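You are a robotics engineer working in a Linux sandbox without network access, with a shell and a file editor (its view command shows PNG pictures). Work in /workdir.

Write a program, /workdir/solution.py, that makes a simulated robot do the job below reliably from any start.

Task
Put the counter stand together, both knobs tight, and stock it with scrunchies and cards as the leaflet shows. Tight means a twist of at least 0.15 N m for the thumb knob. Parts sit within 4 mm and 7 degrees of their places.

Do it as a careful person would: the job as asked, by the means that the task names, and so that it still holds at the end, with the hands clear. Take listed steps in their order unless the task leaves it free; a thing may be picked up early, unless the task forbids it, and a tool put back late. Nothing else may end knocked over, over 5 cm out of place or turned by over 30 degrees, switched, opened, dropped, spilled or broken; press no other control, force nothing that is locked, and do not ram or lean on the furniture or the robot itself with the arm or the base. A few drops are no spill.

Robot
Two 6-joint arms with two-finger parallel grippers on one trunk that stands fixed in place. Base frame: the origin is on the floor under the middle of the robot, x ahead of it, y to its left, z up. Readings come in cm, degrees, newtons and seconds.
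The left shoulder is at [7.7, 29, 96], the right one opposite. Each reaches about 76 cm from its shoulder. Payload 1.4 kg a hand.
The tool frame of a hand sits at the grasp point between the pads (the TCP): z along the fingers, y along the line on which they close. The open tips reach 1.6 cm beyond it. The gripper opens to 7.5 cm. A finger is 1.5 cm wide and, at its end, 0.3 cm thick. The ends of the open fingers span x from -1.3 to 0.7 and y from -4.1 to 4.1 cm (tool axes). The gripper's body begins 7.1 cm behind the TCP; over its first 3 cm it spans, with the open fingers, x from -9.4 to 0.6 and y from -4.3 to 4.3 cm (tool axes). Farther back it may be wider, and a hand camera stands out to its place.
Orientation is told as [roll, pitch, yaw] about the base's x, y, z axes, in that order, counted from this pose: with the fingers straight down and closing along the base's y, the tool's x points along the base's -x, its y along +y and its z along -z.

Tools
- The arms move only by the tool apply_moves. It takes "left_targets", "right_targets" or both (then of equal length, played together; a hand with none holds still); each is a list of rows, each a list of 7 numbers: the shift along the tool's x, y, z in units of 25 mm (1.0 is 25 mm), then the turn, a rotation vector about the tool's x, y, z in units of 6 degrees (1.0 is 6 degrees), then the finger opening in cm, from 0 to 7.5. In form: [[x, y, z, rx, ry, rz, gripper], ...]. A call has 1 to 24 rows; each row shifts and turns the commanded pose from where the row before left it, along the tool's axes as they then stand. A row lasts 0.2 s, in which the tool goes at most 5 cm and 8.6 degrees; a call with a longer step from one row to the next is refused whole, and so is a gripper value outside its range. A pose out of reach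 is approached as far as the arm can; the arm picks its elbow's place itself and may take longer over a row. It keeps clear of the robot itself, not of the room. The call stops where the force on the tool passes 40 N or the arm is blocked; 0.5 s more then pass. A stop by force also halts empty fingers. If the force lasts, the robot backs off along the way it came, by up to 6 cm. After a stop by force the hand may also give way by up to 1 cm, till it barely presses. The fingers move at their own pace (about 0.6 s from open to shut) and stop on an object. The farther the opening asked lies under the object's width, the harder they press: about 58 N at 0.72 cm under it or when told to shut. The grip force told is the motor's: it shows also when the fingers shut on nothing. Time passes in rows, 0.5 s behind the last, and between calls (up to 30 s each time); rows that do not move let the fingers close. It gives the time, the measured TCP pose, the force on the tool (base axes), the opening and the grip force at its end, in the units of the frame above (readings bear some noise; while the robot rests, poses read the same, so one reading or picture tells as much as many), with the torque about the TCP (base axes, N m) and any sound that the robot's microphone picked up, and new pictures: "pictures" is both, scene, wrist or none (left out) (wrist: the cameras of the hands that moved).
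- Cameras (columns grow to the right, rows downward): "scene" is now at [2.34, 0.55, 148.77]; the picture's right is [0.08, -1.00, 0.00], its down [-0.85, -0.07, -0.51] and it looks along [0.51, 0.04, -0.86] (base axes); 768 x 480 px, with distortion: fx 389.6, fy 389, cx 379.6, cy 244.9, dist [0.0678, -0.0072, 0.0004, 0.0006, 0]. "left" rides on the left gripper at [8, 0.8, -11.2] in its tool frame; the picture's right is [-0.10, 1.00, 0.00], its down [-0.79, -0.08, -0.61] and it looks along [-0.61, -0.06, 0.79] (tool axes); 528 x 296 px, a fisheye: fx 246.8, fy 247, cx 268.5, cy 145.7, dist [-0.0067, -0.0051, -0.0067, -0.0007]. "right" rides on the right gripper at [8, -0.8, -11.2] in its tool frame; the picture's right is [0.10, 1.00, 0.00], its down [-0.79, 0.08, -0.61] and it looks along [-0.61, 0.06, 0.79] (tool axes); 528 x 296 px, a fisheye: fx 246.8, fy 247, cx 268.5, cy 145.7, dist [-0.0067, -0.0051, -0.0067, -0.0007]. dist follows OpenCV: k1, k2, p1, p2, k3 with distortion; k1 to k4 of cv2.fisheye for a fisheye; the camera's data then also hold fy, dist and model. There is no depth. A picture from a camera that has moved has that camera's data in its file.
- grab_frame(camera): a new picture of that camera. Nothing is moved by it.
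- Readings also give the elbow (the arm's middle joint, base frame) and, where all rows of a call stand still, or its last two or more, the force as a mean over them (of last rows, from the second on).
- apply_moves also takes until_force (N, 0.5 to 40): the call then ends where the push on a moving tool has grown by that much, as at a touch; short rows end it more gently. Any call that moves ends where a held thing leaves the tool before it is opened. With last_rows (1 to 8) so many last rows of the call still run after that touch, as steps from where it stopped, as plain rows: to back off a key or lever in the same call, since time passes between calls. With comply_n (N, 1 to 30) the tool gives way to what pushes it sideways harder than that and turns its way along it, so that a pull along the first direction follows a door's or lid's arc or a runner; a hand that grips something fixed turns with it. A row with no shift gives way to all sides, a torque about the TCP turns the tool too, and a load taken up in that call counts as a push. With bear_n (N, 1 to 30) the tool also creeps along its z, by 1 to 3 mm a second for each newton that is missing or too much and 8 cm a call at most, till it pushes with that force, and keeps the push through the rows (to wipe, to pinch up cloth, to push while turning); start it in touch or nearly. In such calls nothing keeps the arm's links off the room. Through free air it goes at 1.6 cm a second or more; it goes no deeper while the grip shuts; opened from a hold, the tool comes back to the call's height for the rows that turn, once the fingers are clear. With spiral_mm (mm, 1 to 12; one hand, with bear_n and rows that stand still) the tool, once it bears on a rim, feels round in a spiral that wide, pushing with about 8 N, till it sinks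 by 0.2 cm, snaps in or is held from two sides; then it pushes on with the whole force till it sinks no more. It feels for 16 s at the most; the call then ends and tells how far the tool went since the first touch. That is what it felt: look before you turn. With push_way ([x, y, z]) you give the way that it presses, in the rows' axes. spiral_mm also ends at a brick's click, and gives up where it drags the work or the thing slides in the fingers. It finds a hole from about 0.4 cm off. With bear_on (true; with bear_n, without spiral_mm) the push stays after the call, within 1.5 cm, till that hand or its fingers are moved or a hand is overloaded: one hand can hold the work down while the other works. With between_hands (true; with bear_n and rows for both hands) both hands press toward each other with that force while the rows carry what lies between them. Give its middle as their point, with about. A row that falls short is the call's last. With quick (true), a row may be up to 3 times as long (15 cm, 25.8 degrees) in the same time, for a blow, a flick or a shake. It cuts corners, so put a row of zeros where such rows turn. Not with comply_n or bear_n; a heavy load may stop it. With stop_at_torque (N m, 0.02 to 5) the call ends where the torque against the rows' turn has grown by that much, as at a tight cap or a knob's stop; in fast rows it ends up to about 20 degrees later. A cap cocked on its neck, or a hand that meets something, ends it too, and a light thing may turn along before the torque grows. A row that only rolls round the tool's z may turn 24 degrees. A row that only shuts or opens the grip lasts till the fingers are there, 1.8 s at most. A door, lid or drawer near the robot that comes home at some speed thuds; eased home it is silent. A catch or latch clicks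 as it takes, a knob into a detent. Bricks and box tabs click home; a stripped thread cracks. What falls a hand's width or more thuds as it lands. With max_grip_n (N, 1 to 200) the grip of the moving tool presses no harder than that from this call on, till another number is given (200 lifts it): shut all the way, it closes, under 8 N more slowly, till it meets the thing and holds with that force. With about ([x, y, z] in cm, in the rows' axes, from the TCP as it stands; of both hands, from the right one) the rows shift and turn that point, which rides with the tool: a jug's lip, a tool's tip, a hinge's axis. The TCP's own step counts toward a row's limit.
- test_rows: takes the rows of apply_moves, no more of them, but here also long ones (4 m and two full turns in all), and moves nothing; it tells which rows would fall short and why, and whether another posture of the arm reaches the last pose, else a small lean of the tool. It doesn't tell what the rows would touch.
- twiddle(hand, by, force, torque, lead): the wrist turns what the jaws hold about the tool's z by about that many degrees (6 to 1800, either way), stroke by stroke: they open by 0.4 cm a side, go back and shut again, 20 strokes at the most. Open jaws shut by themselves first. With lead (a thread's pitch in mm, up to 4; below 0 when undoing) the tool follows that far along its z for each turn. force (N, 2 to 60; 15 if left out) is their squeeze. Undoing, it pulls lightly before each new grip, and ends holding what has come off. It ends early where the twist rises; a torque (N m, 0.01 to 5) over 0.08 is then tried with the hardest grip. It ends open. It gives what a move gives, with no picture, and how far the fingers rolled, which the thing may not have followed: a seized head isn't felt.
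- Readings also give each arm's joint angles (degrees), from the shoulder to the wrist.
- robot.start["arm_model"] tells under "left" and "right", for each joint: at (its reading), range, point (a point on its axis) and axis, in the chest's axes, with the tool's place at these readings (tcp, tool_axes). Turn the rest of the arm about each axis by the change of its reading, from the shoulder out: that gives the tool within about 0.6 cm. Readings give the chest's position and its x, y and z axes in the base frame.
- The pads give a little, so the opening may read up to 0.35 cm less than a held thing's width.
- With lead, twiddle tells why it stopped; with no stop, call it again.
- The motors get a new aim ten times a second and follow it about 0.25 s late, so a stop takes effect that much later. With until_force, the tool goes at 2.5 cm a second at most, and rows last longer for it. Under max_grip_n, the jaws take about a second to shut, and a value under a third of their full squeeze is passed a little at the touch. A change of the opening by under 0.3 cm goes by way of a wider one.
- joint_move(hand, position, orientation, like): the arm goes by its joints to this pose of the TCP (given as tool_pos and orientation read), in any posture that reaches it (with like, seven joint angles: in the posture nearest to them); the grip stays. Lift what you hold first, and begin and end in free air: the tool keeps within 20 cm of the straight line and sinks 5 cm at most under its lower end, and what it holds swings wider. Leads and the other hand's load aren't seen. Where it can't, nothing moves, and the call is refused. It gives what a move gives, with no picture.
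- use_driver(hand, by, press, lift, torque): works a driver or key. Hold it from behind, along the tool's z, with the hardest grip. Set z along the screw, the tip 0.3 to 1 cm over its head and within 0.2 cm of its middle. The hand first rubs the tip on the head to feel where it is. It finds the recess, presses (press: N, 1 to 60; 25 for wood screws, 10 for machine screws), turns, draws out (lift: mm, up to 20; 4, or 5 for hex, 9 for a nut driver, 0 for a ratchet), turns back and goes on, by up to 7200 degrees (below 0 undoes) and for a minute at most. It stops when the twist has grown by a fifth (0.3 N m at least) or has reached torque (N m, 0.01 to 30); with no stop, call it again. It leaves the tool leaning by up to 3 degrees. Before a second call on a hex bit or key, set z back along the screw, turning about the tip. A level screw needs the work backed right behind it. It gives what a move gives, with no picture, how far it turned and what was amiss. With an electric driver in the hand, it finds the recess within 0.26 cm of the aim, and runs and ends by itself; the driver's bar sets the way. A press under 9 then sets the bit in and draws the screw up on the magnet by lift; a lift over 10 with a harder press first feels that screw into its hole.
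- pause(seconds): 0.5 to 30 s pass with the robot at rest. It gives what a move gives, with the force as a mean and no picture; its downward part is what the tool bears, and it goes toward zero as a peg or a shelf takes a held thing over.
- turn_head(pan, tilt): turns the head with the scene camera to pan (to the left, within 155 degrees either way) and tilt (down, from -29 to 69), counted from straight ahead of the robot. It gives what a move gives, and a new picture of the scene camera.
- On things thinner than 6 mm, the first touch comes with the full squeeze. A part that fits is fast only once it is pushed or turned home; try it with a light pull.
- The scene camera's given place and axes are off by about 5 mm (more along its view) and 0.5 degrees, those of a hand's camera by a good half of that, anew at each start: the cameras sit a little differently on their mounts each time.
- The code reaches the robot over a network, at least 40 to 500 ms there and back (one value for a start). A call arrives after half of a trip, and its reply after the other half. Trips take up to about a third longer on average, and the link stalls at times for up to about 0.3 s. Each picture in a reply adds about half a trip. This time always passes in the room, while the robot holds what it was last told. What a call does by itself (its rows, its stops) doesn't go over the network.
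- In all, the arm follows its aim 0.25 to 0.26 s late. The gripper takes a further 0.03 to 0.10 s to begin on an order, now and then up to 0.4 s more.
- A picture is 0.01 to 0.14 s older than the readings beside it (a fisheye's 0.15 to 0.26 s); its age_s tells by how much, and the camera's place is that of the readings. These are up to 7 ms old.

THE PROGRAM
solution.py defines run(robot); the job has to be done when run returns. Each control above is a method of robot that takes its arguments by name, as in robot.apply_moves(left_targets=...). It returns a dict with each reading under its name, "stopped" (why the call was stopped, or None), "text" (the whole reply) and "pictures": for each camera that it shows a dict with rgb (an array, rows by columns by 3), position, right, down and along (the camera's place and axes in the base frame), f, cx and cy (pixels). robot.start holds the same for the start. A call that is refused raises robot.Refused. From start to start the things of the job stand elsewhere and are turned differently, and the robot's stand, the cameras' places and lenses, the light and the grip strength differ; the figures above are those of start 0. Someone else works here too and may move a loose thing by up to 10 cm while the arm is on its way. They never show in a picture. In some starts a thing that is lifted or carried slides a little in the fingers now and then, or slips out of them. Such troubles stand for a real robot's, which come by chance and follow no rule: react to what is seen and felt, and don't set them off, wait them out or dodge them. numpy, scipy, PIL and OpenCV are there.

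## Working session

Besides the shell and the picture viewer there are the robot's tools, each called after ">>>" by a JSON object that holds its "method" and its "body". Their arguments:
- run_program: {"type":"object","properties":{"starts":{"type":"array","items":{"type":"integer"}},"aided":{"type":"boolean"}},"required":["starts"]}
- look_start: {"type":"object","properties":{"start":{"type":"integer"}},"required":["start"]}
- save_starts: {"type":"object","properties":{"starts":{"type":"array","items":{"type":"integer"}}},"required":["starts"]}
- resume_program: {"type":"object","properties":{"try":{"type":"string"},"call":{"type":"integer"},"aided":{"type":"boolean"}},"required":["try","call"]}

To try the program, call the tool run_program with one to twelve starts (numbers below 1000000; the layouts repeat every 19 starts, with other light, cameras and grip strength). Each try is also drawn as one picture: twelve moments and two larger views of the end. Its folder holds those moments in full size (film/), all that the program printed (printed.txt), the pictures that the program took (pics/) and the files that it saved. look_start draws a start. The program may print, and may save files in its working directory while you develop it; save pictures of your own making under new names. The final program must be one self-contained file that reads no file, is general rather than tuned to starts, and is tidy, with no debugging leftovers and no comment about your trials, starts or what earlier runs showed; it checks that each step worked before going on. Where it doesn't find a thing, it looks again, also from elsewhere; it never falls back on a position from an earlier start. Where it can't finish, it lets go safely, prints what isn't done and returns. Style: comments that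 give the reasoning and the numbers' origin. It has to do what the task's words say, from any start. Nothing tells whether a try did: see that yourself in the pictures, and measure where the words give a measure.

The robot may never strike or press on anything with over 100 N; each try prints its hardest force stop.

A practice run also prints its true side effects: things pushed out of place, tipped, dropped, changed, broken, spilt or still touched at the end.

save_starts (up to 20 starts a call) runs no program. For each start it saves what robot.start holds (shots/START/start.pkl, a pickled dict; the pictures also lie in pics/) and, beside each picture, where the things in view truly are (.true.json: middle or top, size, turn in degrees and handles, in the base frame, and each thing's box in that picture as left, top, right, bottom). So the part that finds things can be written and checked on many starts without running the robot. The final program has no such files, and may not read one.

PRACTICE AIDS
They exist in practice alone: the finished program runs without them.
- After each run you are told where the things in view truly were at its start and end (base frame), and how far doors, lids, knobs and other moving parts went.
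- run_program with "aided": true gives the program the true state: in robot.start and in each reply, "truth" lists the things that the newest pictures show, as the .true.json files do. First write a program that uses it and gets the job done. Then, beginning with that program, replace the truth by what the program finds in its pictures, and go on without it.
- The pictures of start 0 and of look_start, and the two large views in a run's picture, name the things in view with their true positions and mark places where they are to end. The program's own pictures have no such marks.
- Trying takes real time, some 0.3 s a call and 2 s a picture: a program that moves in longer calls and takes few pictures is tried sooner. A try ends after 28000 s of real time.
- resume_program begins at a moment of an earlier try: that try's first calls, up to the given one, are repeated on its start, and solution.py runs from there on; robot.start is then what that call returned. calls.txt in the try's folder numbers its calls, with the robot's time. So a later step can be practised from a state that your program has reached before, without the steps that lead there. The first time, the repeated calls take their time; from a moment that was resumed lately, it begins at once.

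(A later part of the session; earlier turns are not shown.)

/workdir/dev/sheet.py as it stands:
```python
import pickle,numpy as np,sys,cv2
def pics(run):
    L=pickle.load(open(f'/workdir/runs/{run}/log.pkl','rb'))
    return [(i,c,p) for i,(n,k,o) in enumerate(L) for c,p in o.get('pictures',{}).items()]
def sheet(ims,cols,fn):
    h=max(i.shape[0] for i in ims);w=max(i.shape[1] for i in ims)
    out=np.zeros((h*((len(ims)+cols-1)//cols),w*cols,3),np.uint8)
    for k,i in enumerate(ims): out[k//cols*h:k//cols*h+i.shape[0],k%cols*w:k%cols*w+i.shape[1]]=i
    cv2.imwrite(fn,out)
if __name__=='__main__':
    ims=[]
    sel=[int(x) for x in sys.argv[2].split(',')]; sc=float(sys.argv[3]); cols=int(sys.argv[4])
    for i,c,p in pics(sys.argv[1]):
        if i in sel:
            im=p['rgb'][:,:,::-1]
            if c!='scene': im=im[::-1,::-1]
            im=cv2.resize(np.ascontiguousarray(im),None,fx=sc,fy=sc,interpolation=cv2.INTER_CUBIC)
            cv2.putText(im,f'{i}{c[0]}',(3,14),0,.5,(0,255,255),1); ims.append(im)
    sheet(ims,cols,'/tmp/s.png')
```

```bash
cd /workdir/dev; cat p70_hands.py; cat p60_rig.py
```

```text
# ---------------------------------------------------------------- taking and putting

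class Grip:
    """A way to hold a thing: the tool's pose in the thing's axes, and how much it is disliked."""

    def __init__(self, at, width, opening, cost=0.0, force=200, relay=False):
        self.at, self.width, self.opening, self.cost, self.force = at, width, opening, cost, force
        self.relay = relay  # good only for moving the thing about the table


def pads(point, yaw, tilt, depth, roll=0.0):
    """The tool with the pads' middle line through a point, the tips `depth` cm beyond it."""
    return pose(point) @ tool_axes(yaw, tilt, roll) @ shift(0.15 + 0.25 * min(depth, 1.5), 0, depth - 1.55)


GRIPS = {
    "post": [Grip(pads((0, 0, 7.3), 0, tilt, 1.3), 1.6, 4.0, abs(tilt - 10) / 60) for tilt in range(-30, 76, 15)]
    + [Grip(pads((0, 0, 7.3), 0, tilt, 0.5), 1.6, 3.6, 1.5) for tilt in (60, 70, 80, 90)],
    "upright": [Grip(pads((0, 0, height), 0, tilt, 0.5), 1.55, 3.6, abs(tilt - 80) / 20 + abs(height - 10) / 3)
                for tilt in (52, 60, 67, 75, 82, 90, 100, 110) for height in (7, 8.5, 10, 11.5, 13)],
    "scrunchie": [Grip(pads((0, 0, 0.7), 0, tilt, 0.25), 5.3, WIDE, abs(tilt - 20) / 40, 15)
                  for tilt in (-15, 0, 10, 20, 28, 35, 40)],
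    "knob": [Grip(pads((0, 0, 1.4), 0, tilt, 1.0 - tilt / 60), 2.5, 4.4, abs(tilt - 14) / 3, 30, relay=tilt > 25)
             for tilt in (0, 14, 25, 35, 45)],
    "rail": [Grip(pads((0, y, 1.3), yaw, tilt, 0.85), 2.4, 4.2, abs(y) / 4 + abs(tilt) / 40)
             for y in (-5.2, 0, 5.2) for yaw in (-90, 90) for tilt in (-15, 0, 15, 30)]
    + [Grip(pads((0, 0, 2.4), yaw, tilt, 0.45), 1.2, 2.8, 12, relay=True) for yaw in (-90, 90) for tilt in (0, 25)],  # by its ridge
    "header": [Grip(pads((0, y, 5.0), 90, tilt, 1.0), 0.2, 2.2, abs(y) / 3) for y in (0, -3) for tilt in (25, 32, 40, 48)],
    "card": [Grip(pads((0, 0, 7.3), 0, tilt, 0.8), 4.4, 6.0, abs(tilt - 35) / 10, 20) for tilt in (20, 28, 35, 45, 55)]
    + [Grip(pads((0, 0, height), 0, tilt, -0.2, roll), 4.4, 6.0, 12, 20, relay=roll > 0 or height < 7)  # as it lies
       for height in (1.2, 3.2, 5.3, 7.3) for tilt in range(48, 133, 14) for roll in (0, 180)],
}
for choices in GRIPS.values():  # between close neighbours the fingers open less
    choices += [Grip(grip.at, grip.width, grip.width + 0.8, grip.cost + 4, grip.force, grip.relay) for grip in choices]
SPINS = {"post": 24, "upright": 4, "scrunchie": 24, "knob": 24}


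class Hands(Rig):
    def spins(self, thing):
        """The turns about its own axis that leave a thing as it was."""
        count = SPINS.get(thing.kind, 1)
        return np.array([turn(EZ, 360 * i / count) for i in range(count)])

    def costs(self, arm, thing, at, grips, back=3 * EZ):
        """How awkward each grip (rows) is at each spin (columns) of a thing's pose; inf if impossible."""
        tools = np.array([at @ self.spins(thing) @ grip.at for grip in grips])
        joints = arm.joints_for(np.array([tools, pose(back) @ tools]))
        leeway = arm.leeway(joints).min(0)
        gap, brushing = np.zeros(leeway.shape), np.zeros(leeway.shape, bool)
        low = sum((self.all(kind, "loose") for kind in ("upright", "scrunchie", "knob", "rail", "plinth", "rack")), [])
        obstacles, firm = (self.solids([thing, *but]).near(at[None, :3, 3], 45) for but in ((), low))
        for opening in {grip.opening for grip in grips}:
            able = (leeway > 2) & np.array([[grip.opening == opening] for grip in grips])
            if able.any():
                gap[able] = np.minimum(arm.clearance(joints[0][able], obstacles, opening),
                                       arm.clearance(joints[1][able], obstacles, opening) - 0.3)
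                able &= (gap > -0.4) & (gap < 0.1)
            if able.any():  # if need be, a finger may brush a low, loose thing
                brushing[able] = arm.clearance(joints[0][able], firm, opening) > 0.1
        awkward = 6 / np.maximum(leeway, 1) + 0.25 / np.maximum(gap, 0.01) + 0.3 * abs(joints[0, ..., 4:]).sum(-1)
        for tool in arm.dead_ends:
            awkward += 40 * (abs(pose(back) @ tools - tool) < (0.1, 0.1, 0.1, 1)).all((-1, -2))
        return np.where((gap > 0.1) | brushing, awkward + [[grip.cost / 2] for grip in grips], np.inf)

    def ways(self, thing, at, back=3 * EZ):
        """The least cost of holding a thing at a pose, for each arm (rows) and grip (columns)."""
        return np.array([self.costs(arm, thing, at, GRIPS[thing.kind], back).min(1) for arm in self.arms])

    def ways_home(self, thing, at, back=3 * EZ):
        return np.where([grip.relay for grip in GRIPS[thing.kind]], np.inf, self.ways(thing, at, back))

    def best_spin(self, arm, at, back=3 * EZ):
        """The cost and the spin at which an arm best brings its load, as it holds it, to a pose."""
        grip = Grip(inv(arm.load.local), arm.hold.width, min(arm.hold.width + 1.2, WIDE))
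        costs = self.costs(arm, arm.load, at, [grip], back)[0]
        return costs.min(), self.spins(arm.load)[costs.argmin()]

    def look(self, arms, *things):
        """Pictures from some hands (None is the head). Tells whether the last thing is there; None if it is hidden."""
        fits = []
        for arm in arms:
            view = self.view(arm)
            self.register(view, things)
            fits.append([self.observe(view, thing) for thing in things][-1])
        return any(fit.good for fit in fits) if max(fit.due for fit in fits) > 5 else None

    def close_in(self, arm, thing, at, opening, back=EZ, right_of_way=True):
        """Brings the open fingers round a thing, to the pose `at` in its axes."""
        arm.travel(pose(4 * back) @ thing.at @ at, opening, right_of_way)
        arm.way_out = 4 * back
        for _ in range(3):
            before = thing.centre
            there = self.look([arm], thing)
            if not there and thing.state == "loose":  # a card seen edge on is there if its rack is
                there = self.look([arm, None], thing.parent or thing)
                if there is False:
                    raise self.lose(thing.parent or thing, "is not where it was")
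            if norm((pose(2 * back) @ thing.at @ at - arm.at)[:3, 3]) < 0.4 and norm(thing.centre - before) < 0.3:
                break
            arm.line(pose(3 * back) @ thing.at @ at)
            arm.home_in(pose(2 * back) @ thing.at @ at, back, within=0.15)
        arm.line(thing.at @ at, 0.6)

    def pick(self, thing, onward):
        """Picks a thing up, in the way that is best together with the costs of its onward way."""
        costs = self.ways(thing, thing.at, 4 * EZ) + onward
        arm, grip = np.unravel_index(costs.argmin(), costs.shape)
        arm, grip = self.arms[arm], GRIPS[thing.kind][grip]
        spin = self.spins(thing)[self.costs(arm, thing, thing.at, [grip], 4 * EZ).argmin()]
        self.close_in(arm, thing, spin @ grip.at, grip.opening)
        if thing.kind == "card" and not thing.parent:  # it lies so low that the fingertips have to be on the table
            arm.touch_down(shift(z=-0.3) @ thing.at @ grip.at)
        # The pads centre and square the thing; what is off in their own plane stays off.
        off = twist_to(thing.at @ spin @ grip.at, arm.at) * (1, 0, 1, 0, 1, 0)
        arm.grip(0, max_grip_n=grip.force)
        if abs(arm.width - grip.width) > 0.4 + 3 * thing.rough:
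            arm.grip(grip.opening)
            arm.line(shift(z=4) @ arm.at)
            raise self.lose(thing, "was missed by the fingers")
        thing.local, thing.state, thing.fallen = inv(moved(grip.at, off)), "held", False
        arm.load, arm.hold = thing, grip
        thing.attach(arm.tool, thing.local, thing.jolt(0.1, 1.5) + spread(0.03, 0.5))
        arm.line(shift(z=3) @ arm.at)
        return arm

    def release(self, arm, base=None, back=3 * EZ):
        """Lets go of the load, on a part of the stand or on the table, and draws the hand back."""
        thing, arm.load = arm.load, None
        thing.state = "home" if base else "loose"
        thing.attach(base, inv(base.at) @ thing.at if base else thing.at, spread(0.15, 1.5))
        arm.grip(min(arm.width + 1.2, WIDE))
        arm.line(pose(back) @ arm.at)

    def spots(self, thing, keep_out=Shape()):
        """Poses on the table where a thing has room all round, those nearest to the arms first."""
        grid = np.array(list(itertools.product(range(24, 70, 2), range(-70, 71, 2), [TABLE + 0.5])))
        reach = np.sort([norm((grid - arm.linkage.base[:3, 3])[:, :2]) for arm in self.arms], 0)
        corners = put(self.plinth.at, self.plinth.shape.corners())
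        behind_the_stand = solid(None, np.r_[corners, corners + 60 * EX])
        obstacles, found = self.solids([thing]) + keep_out + behind_the_stand, []
        lying = shift(*-put(thing.rests[0], thing.middle)[:2]) @ thing.rests[0]
        for yaw in [0] if thing.round else range(-180, 180, 30):
            points = (grid[:, None] + put(turn(EZ, yaw) @ lying, thing.skin) * (1, 1, 0)).reshape(-1, 3)
            room = np.minimum(obstacles.gap(points), 1.5 - self.table.gap(points)).reshape(len(grid), -1).min(1)
            rank = np.where((room > 2.5) & (reach[0] < 62), reach.mean(0) - 5 * np.minimum(room, 5), np.inf)
            for _ in range(50 if thing.round else 8):
                best = rank.argmin()
                if rank[best] < np.inf:
                    found.append((rank[best], shift(*grid[best, :2], TABLE) @ turn(EZ, yaw) @ lying))
                    rank[norm(grid - grid[best]) < (6 if thing.round else 11)] = np.inf
        return [at for _, at in sorted(found, key=lambda pair: pair[0])]

    def prospects(self, thing, spots, onward, handy=True):
        """For each spot, the cost of taking a thing on from there, if need be by way of handier spots."""
        there = np.reshape([self.ways(thing, at, 4 * EZ) for at in spots], (-1, *onward.shape))
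        costs = np.where(handy, (there + onward).min((1, 2)), np.inf)
        for _ in range(2):
            onward = (there + costs[:, None, None] + 10).min(0, initial=np.inf)
            costs = np.minimum(costs, (there + onward).min((1, 2)))
        return costs

    def put_down(self, arm, spots):
        """Sets the load down at the first of some spots that the arm reaches."""
        thing = arm.load
        for at in spots:
            cost, spin = self.best_spin(arm, shift(z=0.3) @ at)
            if cost < np.inf:
                arm.travel(shift(z=3) @ at @ spin @ inv(thing.local))
                thing.loosen(thing.jolt(0.2, 3))
                self.look([arm], thing)
                tool = at @ spin @ inv(thing.local)
                arm.line(tool, 0.5)
                # Far out the height may be a centimetre off, and a knob tips over if it drops that far.
                arm.touch_down(tool)
                self.release(arm)
                at = shift(*(thing.centre - put(at, thing.middle))[:2]) @ at
                thing.attach(None, at, thing.sliding(at, 0.3, 2))
                if self.observe(self.view(arm), thing).match < (0.7 if thing.round else 0.5):
                    self.study(thing)
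                return
        raise Trouble(f"no room to put the {thing} down")

    def set_aside(self, thing, spots, prospects):
        """Moves a thing to that one of some spots which is best together with its prospects."""
        here = self.ways(thing, thing.at, 4 * EZ)
        there = [self.ways(thing, at, 4 * EZ) for at in spots]
        costs = np.array([(here + ways).min() for ways in there]) + prospects
        if not np.isfinite(costs).any():
            raise Trouble(f"no way to move the {thing}")
        self.put_down(self.pick(thing, there[costs.argmin()]), [spots[i] for i in costs.argsort()])

    def rake(self, ring):
        """Draws a scrunchie that is too far to grip nearer, with the shut fingertips in its hole."""
        arm = self.nearest(ring)
        out, obstacles = unit((ring.centre - arm.linkage.base[:3, 3]) * (1, 1, 0)), self.solids([ring])
        strokes = [put(turn(EZ, aside), -8 * out) for aside in (0, 20, -20, 40, -40)]
        stroke = max(strokes, key=lambda way: min(obstacles.gap(ring.centre + np.outer((0.5, 1), way)).min(), 5))
        for short, tilt, roll in itertools.product((0.2, 0.6, 1, 1.5, 2), (40, 46, 52, 58), (90, -90)):
            tool = pose(ring.centre - short * out - 0.4 * EZ) @ tool_axes(heading(out), tilt, roll) @ shift(0.15, 0, -1.55)
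            joints = arm.joints_for(np.array([tool, shift(z=4) @ tool, pose(stroke) @ tool]))
            if arm.leeway(joints).min() > 1 and arm.clearance(joints, obstacles, 0).min() > -0.1:
                self.close_in(arm, ring, inv(ring.at) @ tool, 0.3)
                arm.line(pose(stroke) @ arm.at, 0.5)
                arm.line(shift(z=4) @ arm.at)
                ring.attach(None, pose(0.9 * stroke) @ ring.at, ring.jolt(1.5, 1))
                if not self.look([arm], ring):
                    raise self.lose(ring, "did not come along")
                return
        raise Trouble(f"the {ring} is out of reach")

    def fetch(self, things, goal, back):
        """Brings one of some things to `back` short of a goal. Returns the arm and the spin there."""
        for arm in self.arms:
            if arm.load and (arm.load not in things or self.best_spin(arm, goal, back)[0] == np.inf):
                self.put_down(arm, self.spots(arm.load))
        for _ in range(6):
            for arm in self.arms:
                if arm.load:
                    spin = self.best_spin(arm, goal, back)[1]
                    arm.travel(pose(back) @ goal @ spin @ inv(arm.load.local))
                    return arm, spin
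            onward = self.ways_home(things[0], goal, back)
            costs = [(self.ways(thing, thing.at, 4 * EZ) + onward).min() for thing in things]
            if min(costs) < np.inf:
                self.pick(things[np.argmin(costs)], onward)
                continue
            cost, thing = min(((self.ways(thing, thing.at, 4 * EZ).min(), thing) for thing in things), key=lambda pair: pair[0])
            if cost == np.inf and thing.kind == "scrunchie":
                self.rake(thing)
            else:
                spots = self.spots(thing)
                self.set_aside(thing, spots, self.prospects(thing, spots, onward))
        raise Trouble(f"no way to bring the {things[0]} to its place")
# ---------------------------------------------------------------- looking round

class Rig:
    """The robot, the things, and what is known of them."""

    def __init__(self, robot):
        self.robot, self.belief, self.arms = robot, Filter(), []
        self.left, self.right = self.arms = [Arm(self, side) for side in ("left", "right")]
        self.head = Node(self.belief, None, np.eye(4), spread(0, 0))
        kit = [("plinth", "wood"), ("rack", "wood"), ("header", "pink")] + [("card", colour) for colour in HOOKS]
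        kit += [("rail", "white")] + [("upright", "white")] * 2
        kit += [("scrunchie", colour) for stack in STACKS.values() for colour in stack]
        kit += [("knob", "pink")] * 2 + [("post", "wood")] * 2
        self.things = [Thing(self.belief, *entry) for entry in kit]
        self.plinth, self.rack = self.things[:2]
        self.table, self.room = None, DECK

    def call(self, name, **arguments):
        reply = getattr(self.robot, name)(**arguments)
        for arm in self.arms:
            arm.note(reply)
        return reply

    def move(self, rows, **options):
        """Plays rows for one arm or both. Returns the last reply."""
        count = max(map(len, rows.values()))
        rows = {arm: some + [[0] * 6 + some[-1][6:]] * (count - len(some)) for arm, some in rows.items()}
        for first in range(0, count, 24):
            reply = self.call("apply_moves", **{arm.side + "_targets": rows[arm][first:first + 24] for arm in rows},
                              **options)
            if reply["stopped"] or "out of reach" in reply["text"]:
                for arm in rows:
                    arm.lose_aim()
                break
        for arm in rows:
            if arm.load and (arm.width < 0.5 * arm.hold.width - 0.2 or "left the tool" in reply["text"]):
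                raise self.lose(arm.load, "slipped out")
        return reply

    def picture(self, camera):
        return View(self.call("grab_frame", camera=camera)["pictures"][camera])

    def all(self, kind, state=None):
        return [thing for thing in self.things if thing.kind == kind and state in (None, thing.state)]

    def lose(self, thing, why):
        """Marks a thing as lost. Returns the trouble to raise."""
        thing.fallen, thing.state = thing.fallen or thing.state != "loose" or thing.kind == "post", "lost"
        thing.attach(None, thing.at, spread(0, 0))
        for arm in self.arms:
            arm.load = None if arm.load is thing else arm.load
        return Trouble(f"the {thing} {why}")

    def other(self, arm):
        return self.right if arm is self.left else self.left

    def nearest(self, thing):
        return min(self.arms, key=lambda arm: norm(thing.centre - arm.linkage.base[:3, 3]))

    def solids(self, but=()):
        """Everything in the room except the arms."""
        return sum((thing.shape.bulk(thing.at) for thing in self.things if thing.state != "lost" and thing not in but),
                   self.room)

    def obstacles(self, arm, but=()):
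        return self.solids([arm.load, *but]) + self.other(arm).body()

    def cover(self, thing):
        return self.solids([thing]) + self.left.body() + self.right.body()

    def view(self, arm=None):
        """A new picture from a hand's camera, or from the head's."""
        view = self.picture(arm.side if arm else "scene")
        if arm:  # the camera's told place is a newer reading of the tool
            arm.read(view.at @ inv(arm.bracket), arm.linkage.read, 0.01)
        view.camera = arm.camera if arm else self.head
        view.at = view.camera.at
        return view

    def observe(self, view, thing, jolt=None):
        """Fits a thing where it should be or, failing that, where a push or a slip would put it."""
        if jolt is None:
            jolt = thing.jolt(0.4, 2) if thing.state == "home" else thing.jolt(0.8, 6)
        return self.belief.observe(view, thing, thing.shape, self.cover(thing), thing.rough, jolt, thing.strays())

    def register(self, view, but=()):
        """Pins the camera down on the large things in the picture."""
        for thing in self.things:
            if thing.kind in ("plinth", "rack", "rail", "upright") and thing.state in ("loose", "home") and thing not in but:
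                self.observe(view, thing)

    def turn_head(self, pan, tilt):
        view = View(self.call("turn_head", pan=pan, tilt=tilt)["pictures"]["scene"])
        self.head.attach(None, view.at, spread((0.5, 0.5, 0.7), 0.5))
        view.camera = self.head
        return view

    def park(self, arm):
        """Out to the side, where the arm hides nothing on the table."""
        target = shift(27, 46 * arm.sign, 102) @ tool_axes(-20 * arm.sign, 24)
        if norm(arm.at[:3, 3] - target[:3, 3]) > 3:
            arm.travel(target, right_of_way=False)

    def locate(self, view, thing):
        """Searches a whole picture for a lost thing."""
        cover = self.cover(thing)
        if thing.kind in ("card", "header") and self.rack.state != "lost":
            for slot in CARD_SLOTS if thing.kind == "card" else [HEADER_SLOT]:
                top = [(0, y, 2 * thing.middle[2] - down) for y in (-1.6, -1, 1, 1.6) for down in (0.5, 1.5, 2.5)]
                hue = np.median(sample(view.chroma, view.project(put(self.rack.at @ slot, top))[None])[0], 0)
                if thing.kind == "header" or thing.colour == min(HOOKS, key=lambda colour: off_colour(hue, colour)):
                    thing.attach(self.rack, slot, spread((0.1, 0.1, 0.03), (0.3, 2, 0.5)))
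                    if self.observe(view, thing).match > (0.5 if thing.fallen else 0.2):
                        thing.state = "loose"
                        return
        thing.attach(None, thing.at, spread(0, 0))
        if thing.kind in ("card", "header") and not thing.fallen:
            return
        fit = Plan(view, cover, self.table).find(thing)
        for base in (self.plinth, self.rack) if thing.fallen else ():  # it may have landed on them
            x, y, top = base.shape.corners().max(0) + (3, 3, 0)
            fit = fit or Plan(view, cover, box(None, (-x, x), (-y, y), (-9, 9)).placed(base.at), TABLE + top).find(thing)
        if fit:
            thing.attach(None, fit.at, thing.sliding(fit.at, 1.0, 2))
            if self.observe(view, thing).good:
                thing.state = "loose"

    def survey(self, view):
        """Checks in a picture that each thing is still there, and seeks those that are not."""
        if self.table is None:
            self.table, wall = find_table(view)
            self.room = DECK + wall + find_leaflet(view, self.table)
        for thing in self.things:
            if thing.state == "loose" or thing.state == "home" and view.camera is self.head:
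                fit = self.observe(view, thing)
                stacked = thing.kind == "scrunchie" and thing.parent  # it hardly shows, and is gone only if seen elsewhere
                if fit.due > 5 and not fit.good and (not stacked or Plan(view, self.cover(None), self.table).find(thing)):
                    thing.fallen, thing.state = thing.fallen or thing.state == "home", "lost"
        for thing in self.things:
            if thing.state == "lost":
                self.locate(view, thing)

    def study(self, thing):
        """Looks from three sides how a thing lies. One view does not tell whether it leans on something."""
        arm, views = self.nearest(thing), [self.view()]
        thing.loosen(thing.sliding(thing.at, 1, 3, 1, 0.1 if thing.kind == "knob" else 8))
        there = self.observe(views[0], thing).good
        while len(views) < 3 and self.watch(arm, [thing.centre], views[-1]):
            views.append(self.view(arm))
            self.register(views[-1], [thing])
            there |= self.observe(views[-1], thing).good
        if not there:
            thing.fallen = True
            raise self.lose(thing, "does not lie as expected")
        if thing.kind == "knob" and len(views) == 3:  # nearly a ball in outline, so all its ways to lie are tried
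            cover, centre = self.solids([thing]), thing.centre
            guesses = [pose(centre) @ turn(EZ, yaw) @ pose(axes=lying[:3, :3]) @ pose(-thing.middle)
                       for lying in thing.rests for yaw in (range(0, 360, 20) if lying[0, 2] > 0.1 else [0])]
            scores = [np.mean([Fit(view, thing.shape, at, thing.sliding(at, 0.2, 4, 0.2), cover).match for view in views[-2:]])
                      + 0.05 * at[2, 2] for at in guesses]
            at = guesses[np.argmax(scores)]
            dbg('scores', (np.array(scores) * 100).round().astype(int))
            thing.attach(None, at, thing.sliding(at, 0.3, 5, 0.2))
        dbg('fallen', thing, thing.centre, thing.at[:3, 2], tr(thing.kind))

    def calibrate(self, arm):
        """Looks at the fingers and the plinth from postures that differ in every joint."""
        for yaw, tilt, roll, aside, opening in ((0, 15, 0, 8, 7.5), (-20, 40, -45, 6, 4), (-80, 10, 0, 2, 7.5),
                                                (-50, 35, 40, 6, 7.5)):
            for nearer in range(0, 30, 4):
                target = (pose(self.plinth.centre + (-8 - nearer, aside * arm.sign, 0))
                          @ tool_axes(yaw * arm.sign, tilt, roll * arm.sign) @ shift(9, 0, -18))
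                joints = arm.joints_for(target[None])
                if arm.leeway(joints)[0] > 5 and arm.clearance(joints, self.obstacles(arm), WIDE)[0] > 3:
                    arm.travel(target, opening)
                    view = self.view(arm)
                    self.belief.observe(view, arm.tool, arm.fingers(), Shape())
                    # At first the camera may be 40 px off; only all things together cannot be mistaken.
                    everything = sum((thing.shape.placed(inv(self.plinth.at) @ thing.at)
                                      for thing in self.things if thing.state == "loose"), Shape())
                    self.belief.observe(view, self.plinth, everything, arm.body(), 0.15)
                    self.register(view)
                    break

    def watch(self, arm, points, camera):
        """Has a hand look at some points, from near by and across another camera's view. Returns it, if it can."""
        middle = np.mean(points, 0)
        sight = unit((-0.4, 0, 0.92))  # in tool axes: just past the fingertips
        tools = np.array([pose(middle) @ tool_axes(yaw, tilt) @ pose(-arm.camera.local[:3, 3] - away * sight)
                          for yaw in range(-120, 121, 15) for tilt in (0, 15, 30, 42, 54)
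                          for away in (20, 24, 29, 35, 43)] + [arm.at])
        joints = arm.joints_for(tools)
        eyes = (tools @ arm.camera.local)[:, :3, 3]
        across = norm(np.cross(unit(eyes - middle), unit(camera.at[:3, 3] - middle)))
        cost = norm(eyes - middle) / (across + 0.3)
        cost[-1] *= 0.75  # staying put is preferred
        obstacles = self.obstacles(arm)
        for i in np.argsort(cost):
            rays = unit(put(inv(tools[i] @ arm.camera.local), points))
            if arm.leeway(joints[i]) < 3 or rays[:, 2].min() < 0.75 or abs(rays[:, 1] + 0.25).max() > 0.22:
                continue
            if (arm.clearance(joints[i:i + 1], obstacles, WIDE)[0] > 2.5
                    and arm.apart(joints[i:i + 1])[0] > 7
                    and obstacles.entry(eyes[i], np.array(points)).min() > 0.93):
                if i < len(tools) - 1:
                    arm.travel(tools[i], WIDE, right_of_way=False)
                return [arm]
        return []
```

```bash
cd /workdir/dev; cat D; cat tail_dev.py; cat lab.py; for s in 77 82 83 84; do echo == $s; grep -n "TROUBLE\|CHECKPOINT" ../runs/048_start$s/debug.txt | head -8; done
```

```text
#!/bin/sh
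# D 036.19 from to [width]
awk -F'[][ ]' -v a=$2 -v b=$3 '$2>=a && $2<=b' /workdir/runs/$(echo $1|sed 's/\./_start/')/debug.txt | grep -v -E "rehearsed|> [a-z_]* stops so far" | sed -E 's/ +/ /g; s/ [0-9]+s\]/]/' | cut -c1-${4:-150}

# ================= DEV HARNESS (not part of the final file)
import pickle, io, time, traceback, os, sys
np.set_printoptions(precision=2, suppress=True, linewidth=200)
DEV = dict(log=[], obs=[], n=0, t=0.0, out=[], truth={}, dir='.')
def _slim(o):
    o = dict(o)
    if 'pictures' in o: o['pictures'] = {c: {k: v for k, v in p.items() if k != 'rgb'} for c, p in o['pictures'].items()}
    return o
def dbg(*a):
    s = f"[{DEV['n']} {DEV['t']:.0f}s] " + ' '.join(str(round(float(x), 2) if isinstance(x, (float, np.floating)) else x) for x in a)
    if DEV['dir']:
        with open('debug.txt', 'a') as f: f.write(s + '\n')
    else: print(s)
class Rec:
    def __init__(s, robot):
        s.r = robot; s.Refused = robot.Refused; s.start = robot.start; DEV['log'].append((DEV['n'], 'start', {}, _slim(robot.start)))
        DEV['truth'] = robot.start.get('truth')
    def __getattr__(s, n):
        def f(**k):
            try: o = getattr(s.r, n)(**k)
            except s.Refused as e:
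                DEV['log'].append((DEV['n'], n, k, str(e))); dbg('REFUSED', n, str(e)[:300]); raise
            DEV['n'] += 1; DEV['t'] = o.get('t', DEV['t'])
            DEV['log'].append((DEV['n'], n, k, _slim(o)))
            if 'truth' in o: DEV['truth'] = o['truth']
            extra = [l for l in o['text'].split('\n') if not l.startswith(('t:', 'left_', 'right_', 'chest', 'head pan', 'left joints', 'right joints', 'stops so far')) and l.strip()]
            if extra and n not in ('grab_frame', 'turn_head'): dbg('  >', n, ' | '.join(extra)[:600])
            return o
        return f
class _P(pickle.Pickler):
    def persistent_id(s, o):
        if isinstance(o, Rec): return 'robot'
        if isinstance(o, type) and o.__module__ == Rig.__module__ and globals().get(o.__name__) is o: return o.__name__
def checkpoint(rig, label=''):
    if DEV['dir']:
        with open(f"ck{DEV['n']}.pkl", 'wb') as f: _P(f).dump(rig)
    dbg('CHECKPOINT', label)
def restore(fn, robot):
    class U(pickle.Unpickler):
        def persistent_load(s, i): return robot if i == 'robot' else globals()[i]
    return U(open(fn, 'rb') if isinstance(fn, str) else io.BytesIO(fn)).load()
_obs = Filter.observe
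def _observe(self, view, node, shape, cover, *a, **k):
    g = inv(view.camera.at) @ node.at
    fit = _obs(self, view, node, shape, cover, *a, **k)
    px = lambda at: Outline(view, shape, at, fit.cover).pixels.astype(np.float32)
    DEV['obs'].append(dict(n=view.n, cam=view.cam, name=str(node) if isinstance(node, Thing) else 'fingers', guess=px(view.at @ g),
                           fit=px(view.at @ g @ inv(fit.guess) @ fit.at), match=fit.match, due=fit.due, surprise=fit.surprise, good=fit.good,
                           at=node.at, view=view.at, away=twist_to(fit.guess, fit.at)))
    return fit
Filter.observe = _observe
_vi = View.__init__
def _vinit(self, picture):
    _vi(self, picture); self.n = DEV['n']
    self.cam = ([c for c, p in DEV['log'][-1][3].get('pictures', {}).items() if list(p['position']) == list(picture['position'])] + ['?'])[0] if DEV['log'] else '?'
View.__init__ = _vinit
_run = globals().get('run')
def run(robot):
    t0 = time.process_time()
    if 'RESUME' in globals():
        here = list(robot.start.get('left_tool_pos', [0] * 3)) + list(robot.start.get('right_tool_pos', [0] * 3))
        _, DEV['n'], blob = min(RESUME, key=lambda e: norm(np.subtract(e[0], here)))
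    r = Rec(robot)
    try:
        if 'RESUME' in globals():
            import base64, zlib
            job = restore(zlib.decompress(base64.b64decode(blob)), r)
            for t in job.things:
                new = Thing(Filter(), t.kind, t.colour)
                for k, v in vars(new).items():
                    if k in ('coloured', 'plain', 'skin', 'rests', 'middle') or k not in vars(t): setattr(t, k, v)
            hook('restored', job)
            if 'experiment' in globals(): experiment(job)
            else: job.work(); checkpoint(job, 'end'); job.leave()
        elif 'experiment' in globals(): experiment((globals().get('Job') or Rig)(r))
        else: _run(r)
    except Exception:
        dbg(traceback.format_exc()); print(traceback.format_exc()[-500:])
    finally:
        dbg('cpu', time.process_time() - t0)
        if DEV['dir']: pickle.dump((DEV['log'], DEV['obs']), open('log.pkl', 'wb'))
def rel(thing,goal):
    t=twist_to(goal,thing.at); return np.r_[t[:3],t[3:]/DEG]
def tr(name):
    return [(t['centre'],t['foot_top_z'],t['yaw']) for t in DEV['truth'] or [] if name in t['name']]
def hook(name,*a):
    if 'on_'+name in globals(): globals()['on_'+name](*a)
Arm.stale=np.inf
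Job.rack_stood=None
def on_restored(job):
    for p in job.places:
        if 'finished' not in vars(p): p.finished=vars(p).get('fast',False) and p.kind=='knob'; p.seat=p.thing.local if p.thing else p.local
    for a in job.arms:
        if 'way_out' not in vars(a): a.way_out=None
        if 'dead_ends' not in vars(a): a.dead_ends=[]
import sys,pickle,glob,json,time
sys.path.insert(0,'/workdir/dev')
from sheet import sheet
for f in sorted(glob.glob('/workdir/dev/p[0-9][0-9]_*.py')): exec(compile(open(f).read(),f,'exec'))
np.set_printoptions(precision=2,suppress=True,linewidth=200)
def draw(view,items,sc=1.0,label='',crop=None):
    im=cv2.resize(view.rgb[:,:,::-1].astype(np.uint8),None,fx=sc,fy=sc,interpolation=cv2.INTER_CUBIC)
    for shape,at,col in items:
        o=Outline(view,shape,at,Shape())
        for p in o.pixels:
            x,y=np.rint((p+.5)*sc-.5).astype(int); im[y:y+1+(sc>2),x:x+1+(sc>2)]=col
    if crop is not None:
        (x,y),w,h=crop; im=cv2.getRectSubPix(im,(int(w*sc),int(h*sc)),(float(x*sc),float(y*sc)))
    if view.fisheye: im=im[::-1,::-1]
    im=np.ascontiguousarray(im); cv2.putText(im,label,(3,14),0,.5,(0,255,255),1)
    return im
def true_pose(t):
    n=t['name'];c=np.array(t['centre'])
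    if 'upright' in n: return pose(c)@turn(EZ,t['yaw']+180)@turn(EY,90)@shift(z=-8.6)
    return shift(c[0],c[1],t['foot_top_z'][0])@turn(EZ,t['yaw']+90)
def rect(v,T,xs,ys,ppc,label=''):
    """picture of the plane z=0 of frame T; x to the right, y up; grid ticks each cm"""
    X,Y=np.meshgrid(np.arange(xs[0],xs[1],1/ppc),np.arange(ys[1],ys[0],-1/ppc))
    im=cv2.remap(v.rgb,v.project(put(T,np.dstack([X,Y,0*X]))).astype(np.float32),None,cv2.INTER_CUBIC).clip(0,255).astype(np.uint8)[:,:,::-1].copy()
    for x in range(int(np.ceil(xs[0])),int(xs[1])+1):
        for y in range(int(np.ceil(ys[0])),int(ys[1])+1):
            cv2.circle(im,(int(round((x-xs[0])*ppc)),int(round((ys[1]-y)*ppc))),2 if x%5==0 and y%5==0 else 1,(0,0,255) if x==0 or y==0 else (255,0,0),-1)
    cv2.putText(im,label,(3,14),0,.5,(0,255,255),1)
    return im
def load(run):
    return pickle.load(open(glob.glob(f'/workdir/runs/{run}')[0]+'/log.pkl','rb'))
def reading(o,h):
    return pose(o[h+'_tool_pos'],Rotation.from_euler('xyz',o[h+'_orientation'],degrees=True).as_matrix())@tool_axes(0)
def track(L,h):
    """yields n, commanded poses of the call, reading"""
    aim=None
    for n,name,k,o in L:
        if not isinstance(o,dict): continue
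        if name=='joint_move' and k['hand']==h:
            aim=pose(k['position'],Rotation.from_euler('xyz',k['orientation'],degrees=True).as_matrix())@tool_axes(0); yield n,[aim],reading(o,h),o
        elif name=='apply_moves' and h+'_targets' in k and aim is not None:
            A=[]
            for r in k[h+'_targets']:
                aim=moved(aim,np.r_[np.array(r[:3])*2.5,np.array(r[3:6])*6*DEG]); A.append(aim)
            yield n,A,reading(o,h),o
class Fake:
    Refused=Exception
def ck(run,n,robot=None):
    class U(pickle.Unpickler):
        def persistent_load(s,i): return robot if i=='robot' else globals()[i]
    job=U(open(glob.glob(f'/workdir/runs/{run}')[0]+f'/ck{n}.pkl','rb')).load()
    for t in job.things:
        for k,v in vars(Thing(Filter(),t.kind,t.colour)).items():
            if k in ('coloured','plain','skin','rests','middle') or k not in vars(t): setattr(t,k,v)
    for a in job.arms: a.dead_ends=vars(a).get("dead_ends",[])
    return job
def pic(run,n,cam=None):
    d=glob.glob(f'/workdir/runs/{run}')[0]; L=load(run)[0]
    o=[e[3] for e in L if e[0]==n and isinstance(e[3],dict)][0]; cam=cam or list(o['pictures'])[0]
    nums=sorted({int(f.split('/')[-1].split('_')[0]) for f in glob.glob(d+'/pics/*.png')})
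    ent=[e[0] for e in L if isinstance(e[3],dict) and e[3].get('pictures')]
    fn=dict(zip(ent[::-1],nums[::-1]))[n]
    return {**o['pictures'][cam],'rgb':cv2.imread(f'{d}/pics/{fn:03d}_{cam}.png')[:,:,::-1]}
def explain(view,shape,at,cover,sc=4,w=140,h=70,label=''):
    o=Outline(view,shape,at,cover); e=o.edges(2.5); off,tr=e[:2]
    im=cv2.resize(view.rgb[:,:,::-1].astype(np.uint8),None,fx=sc,fy=sc,interpolation=cv2.INTER_CUBIC)
    for i,(p,n,a,t) in enumerate(zip(o.pixels,o.normals,off,tr)):
        P=lambda p: tuple(np.rint((p+.5)*sc-.5).astype(int))
        if t>.15: cv2.line(im,P(p),P(p+a*n),(0,255,255),1)
        cv2.circle(im,P(p),1,(255,0,0) if t>.15 and abs(a)<1.3 else (0,200,0) if len(e)>2 and e[2][i]>.5 else (0,0,255),-1)
    c=(o.pixels.min(0)+o.pixels.max(0))/2
    im=cv2.getRectSubPix(im,(int(w*sc),int(h*sc)),(float(c[0]*sc),float(c[1]*sc)))
    im=np.ascontiguousarray(im[::-1,::-1] if view.fisheye else im); cv2.putText(im,label,(3,14),0,.5,(0,255,255),1)
    return im
def pics(run):
    d=glob.glob(f'/workdir/runs/{run}')[0]; L=load(run)[0]
    nums=sorted({int(f.split('/')[-1].split('_')[0]) for f in glob.glob(d+'/pics/*.png')})
    ent=[e[0] for e in L if isinstance(e[3],dict) and e[3].get('pictures')]
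    fn=dict(zip(ent[::-1],nums[::-1]))
    for n,name,k,o in L:
        if isinstance(o,dict):
            if o.get('pictures'): o={**o,'pictures':{c:{**p,'rgb':cv2.imread(f'{d}/pics/{fn[n]:03d}_{c}.png')[:,:,::-1]} for c,p in o['pictures'].items()}}
            yield n,name,k,o
def surveyed(run):
    it=pics(run); f=Fake(); f.start=next(it)[3]; r=Job(f)
    for n,name,k,o in it:
        for a in r.arms: a.note(o)
        if name=='turn_head': break
    f.turn_head=lambda **k:o
    v=r.turn_head(0,0); r.survey(v); return r,v
== 77
1:[24 54s] CHECKPOINT left wood post
5:[49 96s] TROUBLE the left wood post does not go in
9:[73 144s] CHECKPOINT left wood post
13:[102 188s] CHECKPOINT right wood post
14:[108 201s] TROUBLE the wood post is not where it was
16:[117 224s] CHECKPOINT right wood post
23:[161 293s] TROUBLE the wood post has not stayed in its socket
24:[166 306s] CHECKPOINT left white upright
== 82
1:[22 52s] CHECKPOINT left wood post
5:[51 105s] CHECKPOINT right wood post
9:[79 157s] TROUBLE the right wood post does not go in
11:[99 197s] CHECKPOINT right wood post
12:[99 197s] TROUBLE no part found for the right wood post
13:[103 208s] CHECKPOINT left white upright
17:[134 266s] CHECKPOINT right white upright
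21:[174 347s] CHECKPOINT left purple scrunchie
== 83
1:[24 52s] CHECKPOINT left wood post
5:[50 93s] TROUBLE the left wood post does not go in
8:[68 128s] CHECKPOINT left wood post
12:[94 166s] TROUBLE the left wood post does not go in
15:[112 200s] CHECKPOINT left wood post
28:[184 304s] CHECKPOINT right wood post
32:[222 364s] CHECKPOINT left white upright
36:[255 416s] CHECKPOINT right white upright
== 84
1:[22 50s] CHECKPOINT left wood post
27:[113 216s] TROUBLE the left wood post does not go in
30:[132 250s] CHECKPOINT left wood post
34:[160 293s] CHECKPOINT right wood post
38:[194 352s] CHECKPOINT left white upright
42:[223 401s] CHECKPOINT right white upright
46:[259 472s] CHECKPOINT left purple scrunchie
55:[334 607s] CHECKPOINT right teal scrunchie
```

```bash
cd /workdir/dev; ./D 048.77 24 166; echo; ./D 048.82 51 103; echo; ./D 048.83 24 184; echo; ./D 048.84 22 132
```

```text
[24] CHECKPOINT left wood post
[45] stood 1.64
[46] wiggled 2.23
[49] seen 3.09 [-0.17 -0.03 -1.29 -0.36 2.61 -1.93]
[49] TROUBLE the left wood post does not go in
[58] touched [-0.27 0.5 -0.77] [ 0.2 -0.6 2.5]
[68] fallen wood post [ 33.27 -15.39 77.12] [-0.37 -0.18 0.91] [([34.5, -16.7, 74.8], [73.7, 75.9], -163.0), ([49.4, 10.3, 78.4], [74.0, 82.8], -94.0)
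[73] fallen wood post [ 35.13 -16.03 74.64] [-0.77 -0.46 0.43] [([34.5, -16.7, 74.8], [73.7, 75.9], -163.0), ([49.4, 10.3, 78.4], [74.0, 82.8], -94.0)
[73] CHECKPOINT left wood post
[94] stood 1.6
[95] wiggled 2.31
[98] seen 1.72 [-0.01 -0.04 0.08 -0.04 2.88 -2.28]
[102] CHECKPOINT right wood post
[108] TROUBLE the wood post is not where it was
[117] fallen wood post [ 34.66 -15.94 74.83] [ 0.31 -0.95 0.01] [([34.5, -16.7, 74.8], [73.7, 75.9], -163.0), ([60.5, 20.9, 79.2], [74.8, 83.6], -73.0
[117] CHECKPOINT right wood post
[139] stood 1.83
[140] wiggled 2.12
[143] seen 1.68 [-1.08 -0.36 0.12 -0.06 8.28 -0.37]
[153] stood 2.5
[154] wiggled 2.66
[157] seen 2.28 [-0.56 -0.02 -0.48 0.29 6.75 -0.65]
[161] TROUBLE the wood post has not stayed in its socket
[166] CHECKPOINT left white upright

[51] CHECKPOINT right wood post
[75] stood 0.98
[76] wiggled 1.96
[79] seen 4.41 [-0.1 -0.04 -2.61 -0.1 0.46 0.47]
[79] TROUBLE the right wood post does not go in
[90] touched [-0.13 0.38 -0.43] [-0.7 -0.4 2.4]
[99] CHECKPOINT right wood post
[99] TROUBLE no part found for the right wood post
[103] CHECKPOINT left white upright

[24] CHECKPOINT left wood post
[46] stood 1.08
[47] wiggled 1.86
[50] seen 2.67 [-0.13 0.01 -0.87 0.59 1.3 -0.88]
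[50] TROUBLE the left wood post does not go in
[58] touched [-0.15 0.31 -0.45] [-0.4 2.2 2.4]
[68] fallen wood post [33.24 -2.63 78.43] [ 0. -0.01 1. ] [([53.1, 4.8, 78.4], [74.0, 82.8], -126.0), ([34.2, -2.5, 78.4], [74.0, 82.8], -143.0)]
[68] CHECKPOINT left wood post
[90] stood 1.64
[91] wiggled 1.86
[94] seen 4.0 [-0.18 -0.1 -2.2 -1.19 2.45 -2.32]
[94] TROUBLE the left wood post does not go in
[103] touched [-0.55 0.82 -1.02] [-0.3 0.9 0.6]
[112] fallen wood post [33.04 -2.42 78.42] [ 0. -0. 1.] [([53.1, 4.8, 78.4], [74.0, 82.8], -126.0), ([34.1, -2.2, 78.4], [74.0, 82.8], -159.0)]
[112] CHECKPOINT left wood post
[132] stood 1.1
[133] wiggled 1.69
[136] seen 1.1 [-0.09 -0.01 0.7 -0.26 0.84 -0.94]
[147] stood 1.13
[148] wiggled 1.71
[151] seen 0.99 [-0.1 -0.03 0.81 0.03 0.77 -1. ]
[162] stood 1.09
[163] wiggled 1.7
[166] seen 0.94 [-0.15 -0.04 0.86 0.12 0.29 -0.54]
[176] stood 1.21
[177] wiggled 1.72
[180] seen 1.74 [-0.12 -0.03 0.06 0.32 0.28 -0.67]
[184] CHECKPOINT right wood post

[22] CHECKPOINT left wood post
[42] stood 0.51
[43] wiggled 0.58
[44] wiggled 0.59
[45] wiggled 0.62
[48] seen 0.1 [-1.08 0.11 1.7 0.84 2.01 -0.34]
[58] stood 0.52
[59] wiggled 0.56
[60] wiggled 0.57
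[61] wiggled 0.62
[64] seen 0.1 [-0.72 0.2 1.7 1.09 2.25 -0.29]
[74] stood 0.54
[75] wiggled 0.59
[76] wiggled 0.62
[77] wiggled 0.63
[80] seen 0.11 [-0.38 0.22 1.69 1.33 1.55 -0.36]
[90] stood 0.58
[91] wiggled 0.62
[92] wiggled 0.63
[93] wiggled 0.66
[96] seen 0.02 [-0.25 0.11 1.78 1.29 0.48 -0.44]
[106] stood 0.8
[107] wiggled 0.87
[108] wiggled 0.88
[109] wiggled 0.91
[112] seen 0.78 [-1.23 -0.08 1.02 0.88 2.26 -0.45]
[113] TROUBLE the left wood post does not go in
[122] touched [ 0.06 0.13 -0.23] [0.3 1.6 1.6]
[132] fallen wood post [23.65 -1.35 78.5 ] [-0.01 -0.02 1. ] [([23.1, -1.2, 78.4], [74.0, 82.8], -148.0), ([41.6, 10.0, 78.4], [74.0, 82.8], -92.0)]
[132] CHECKPOINT left wood post
```

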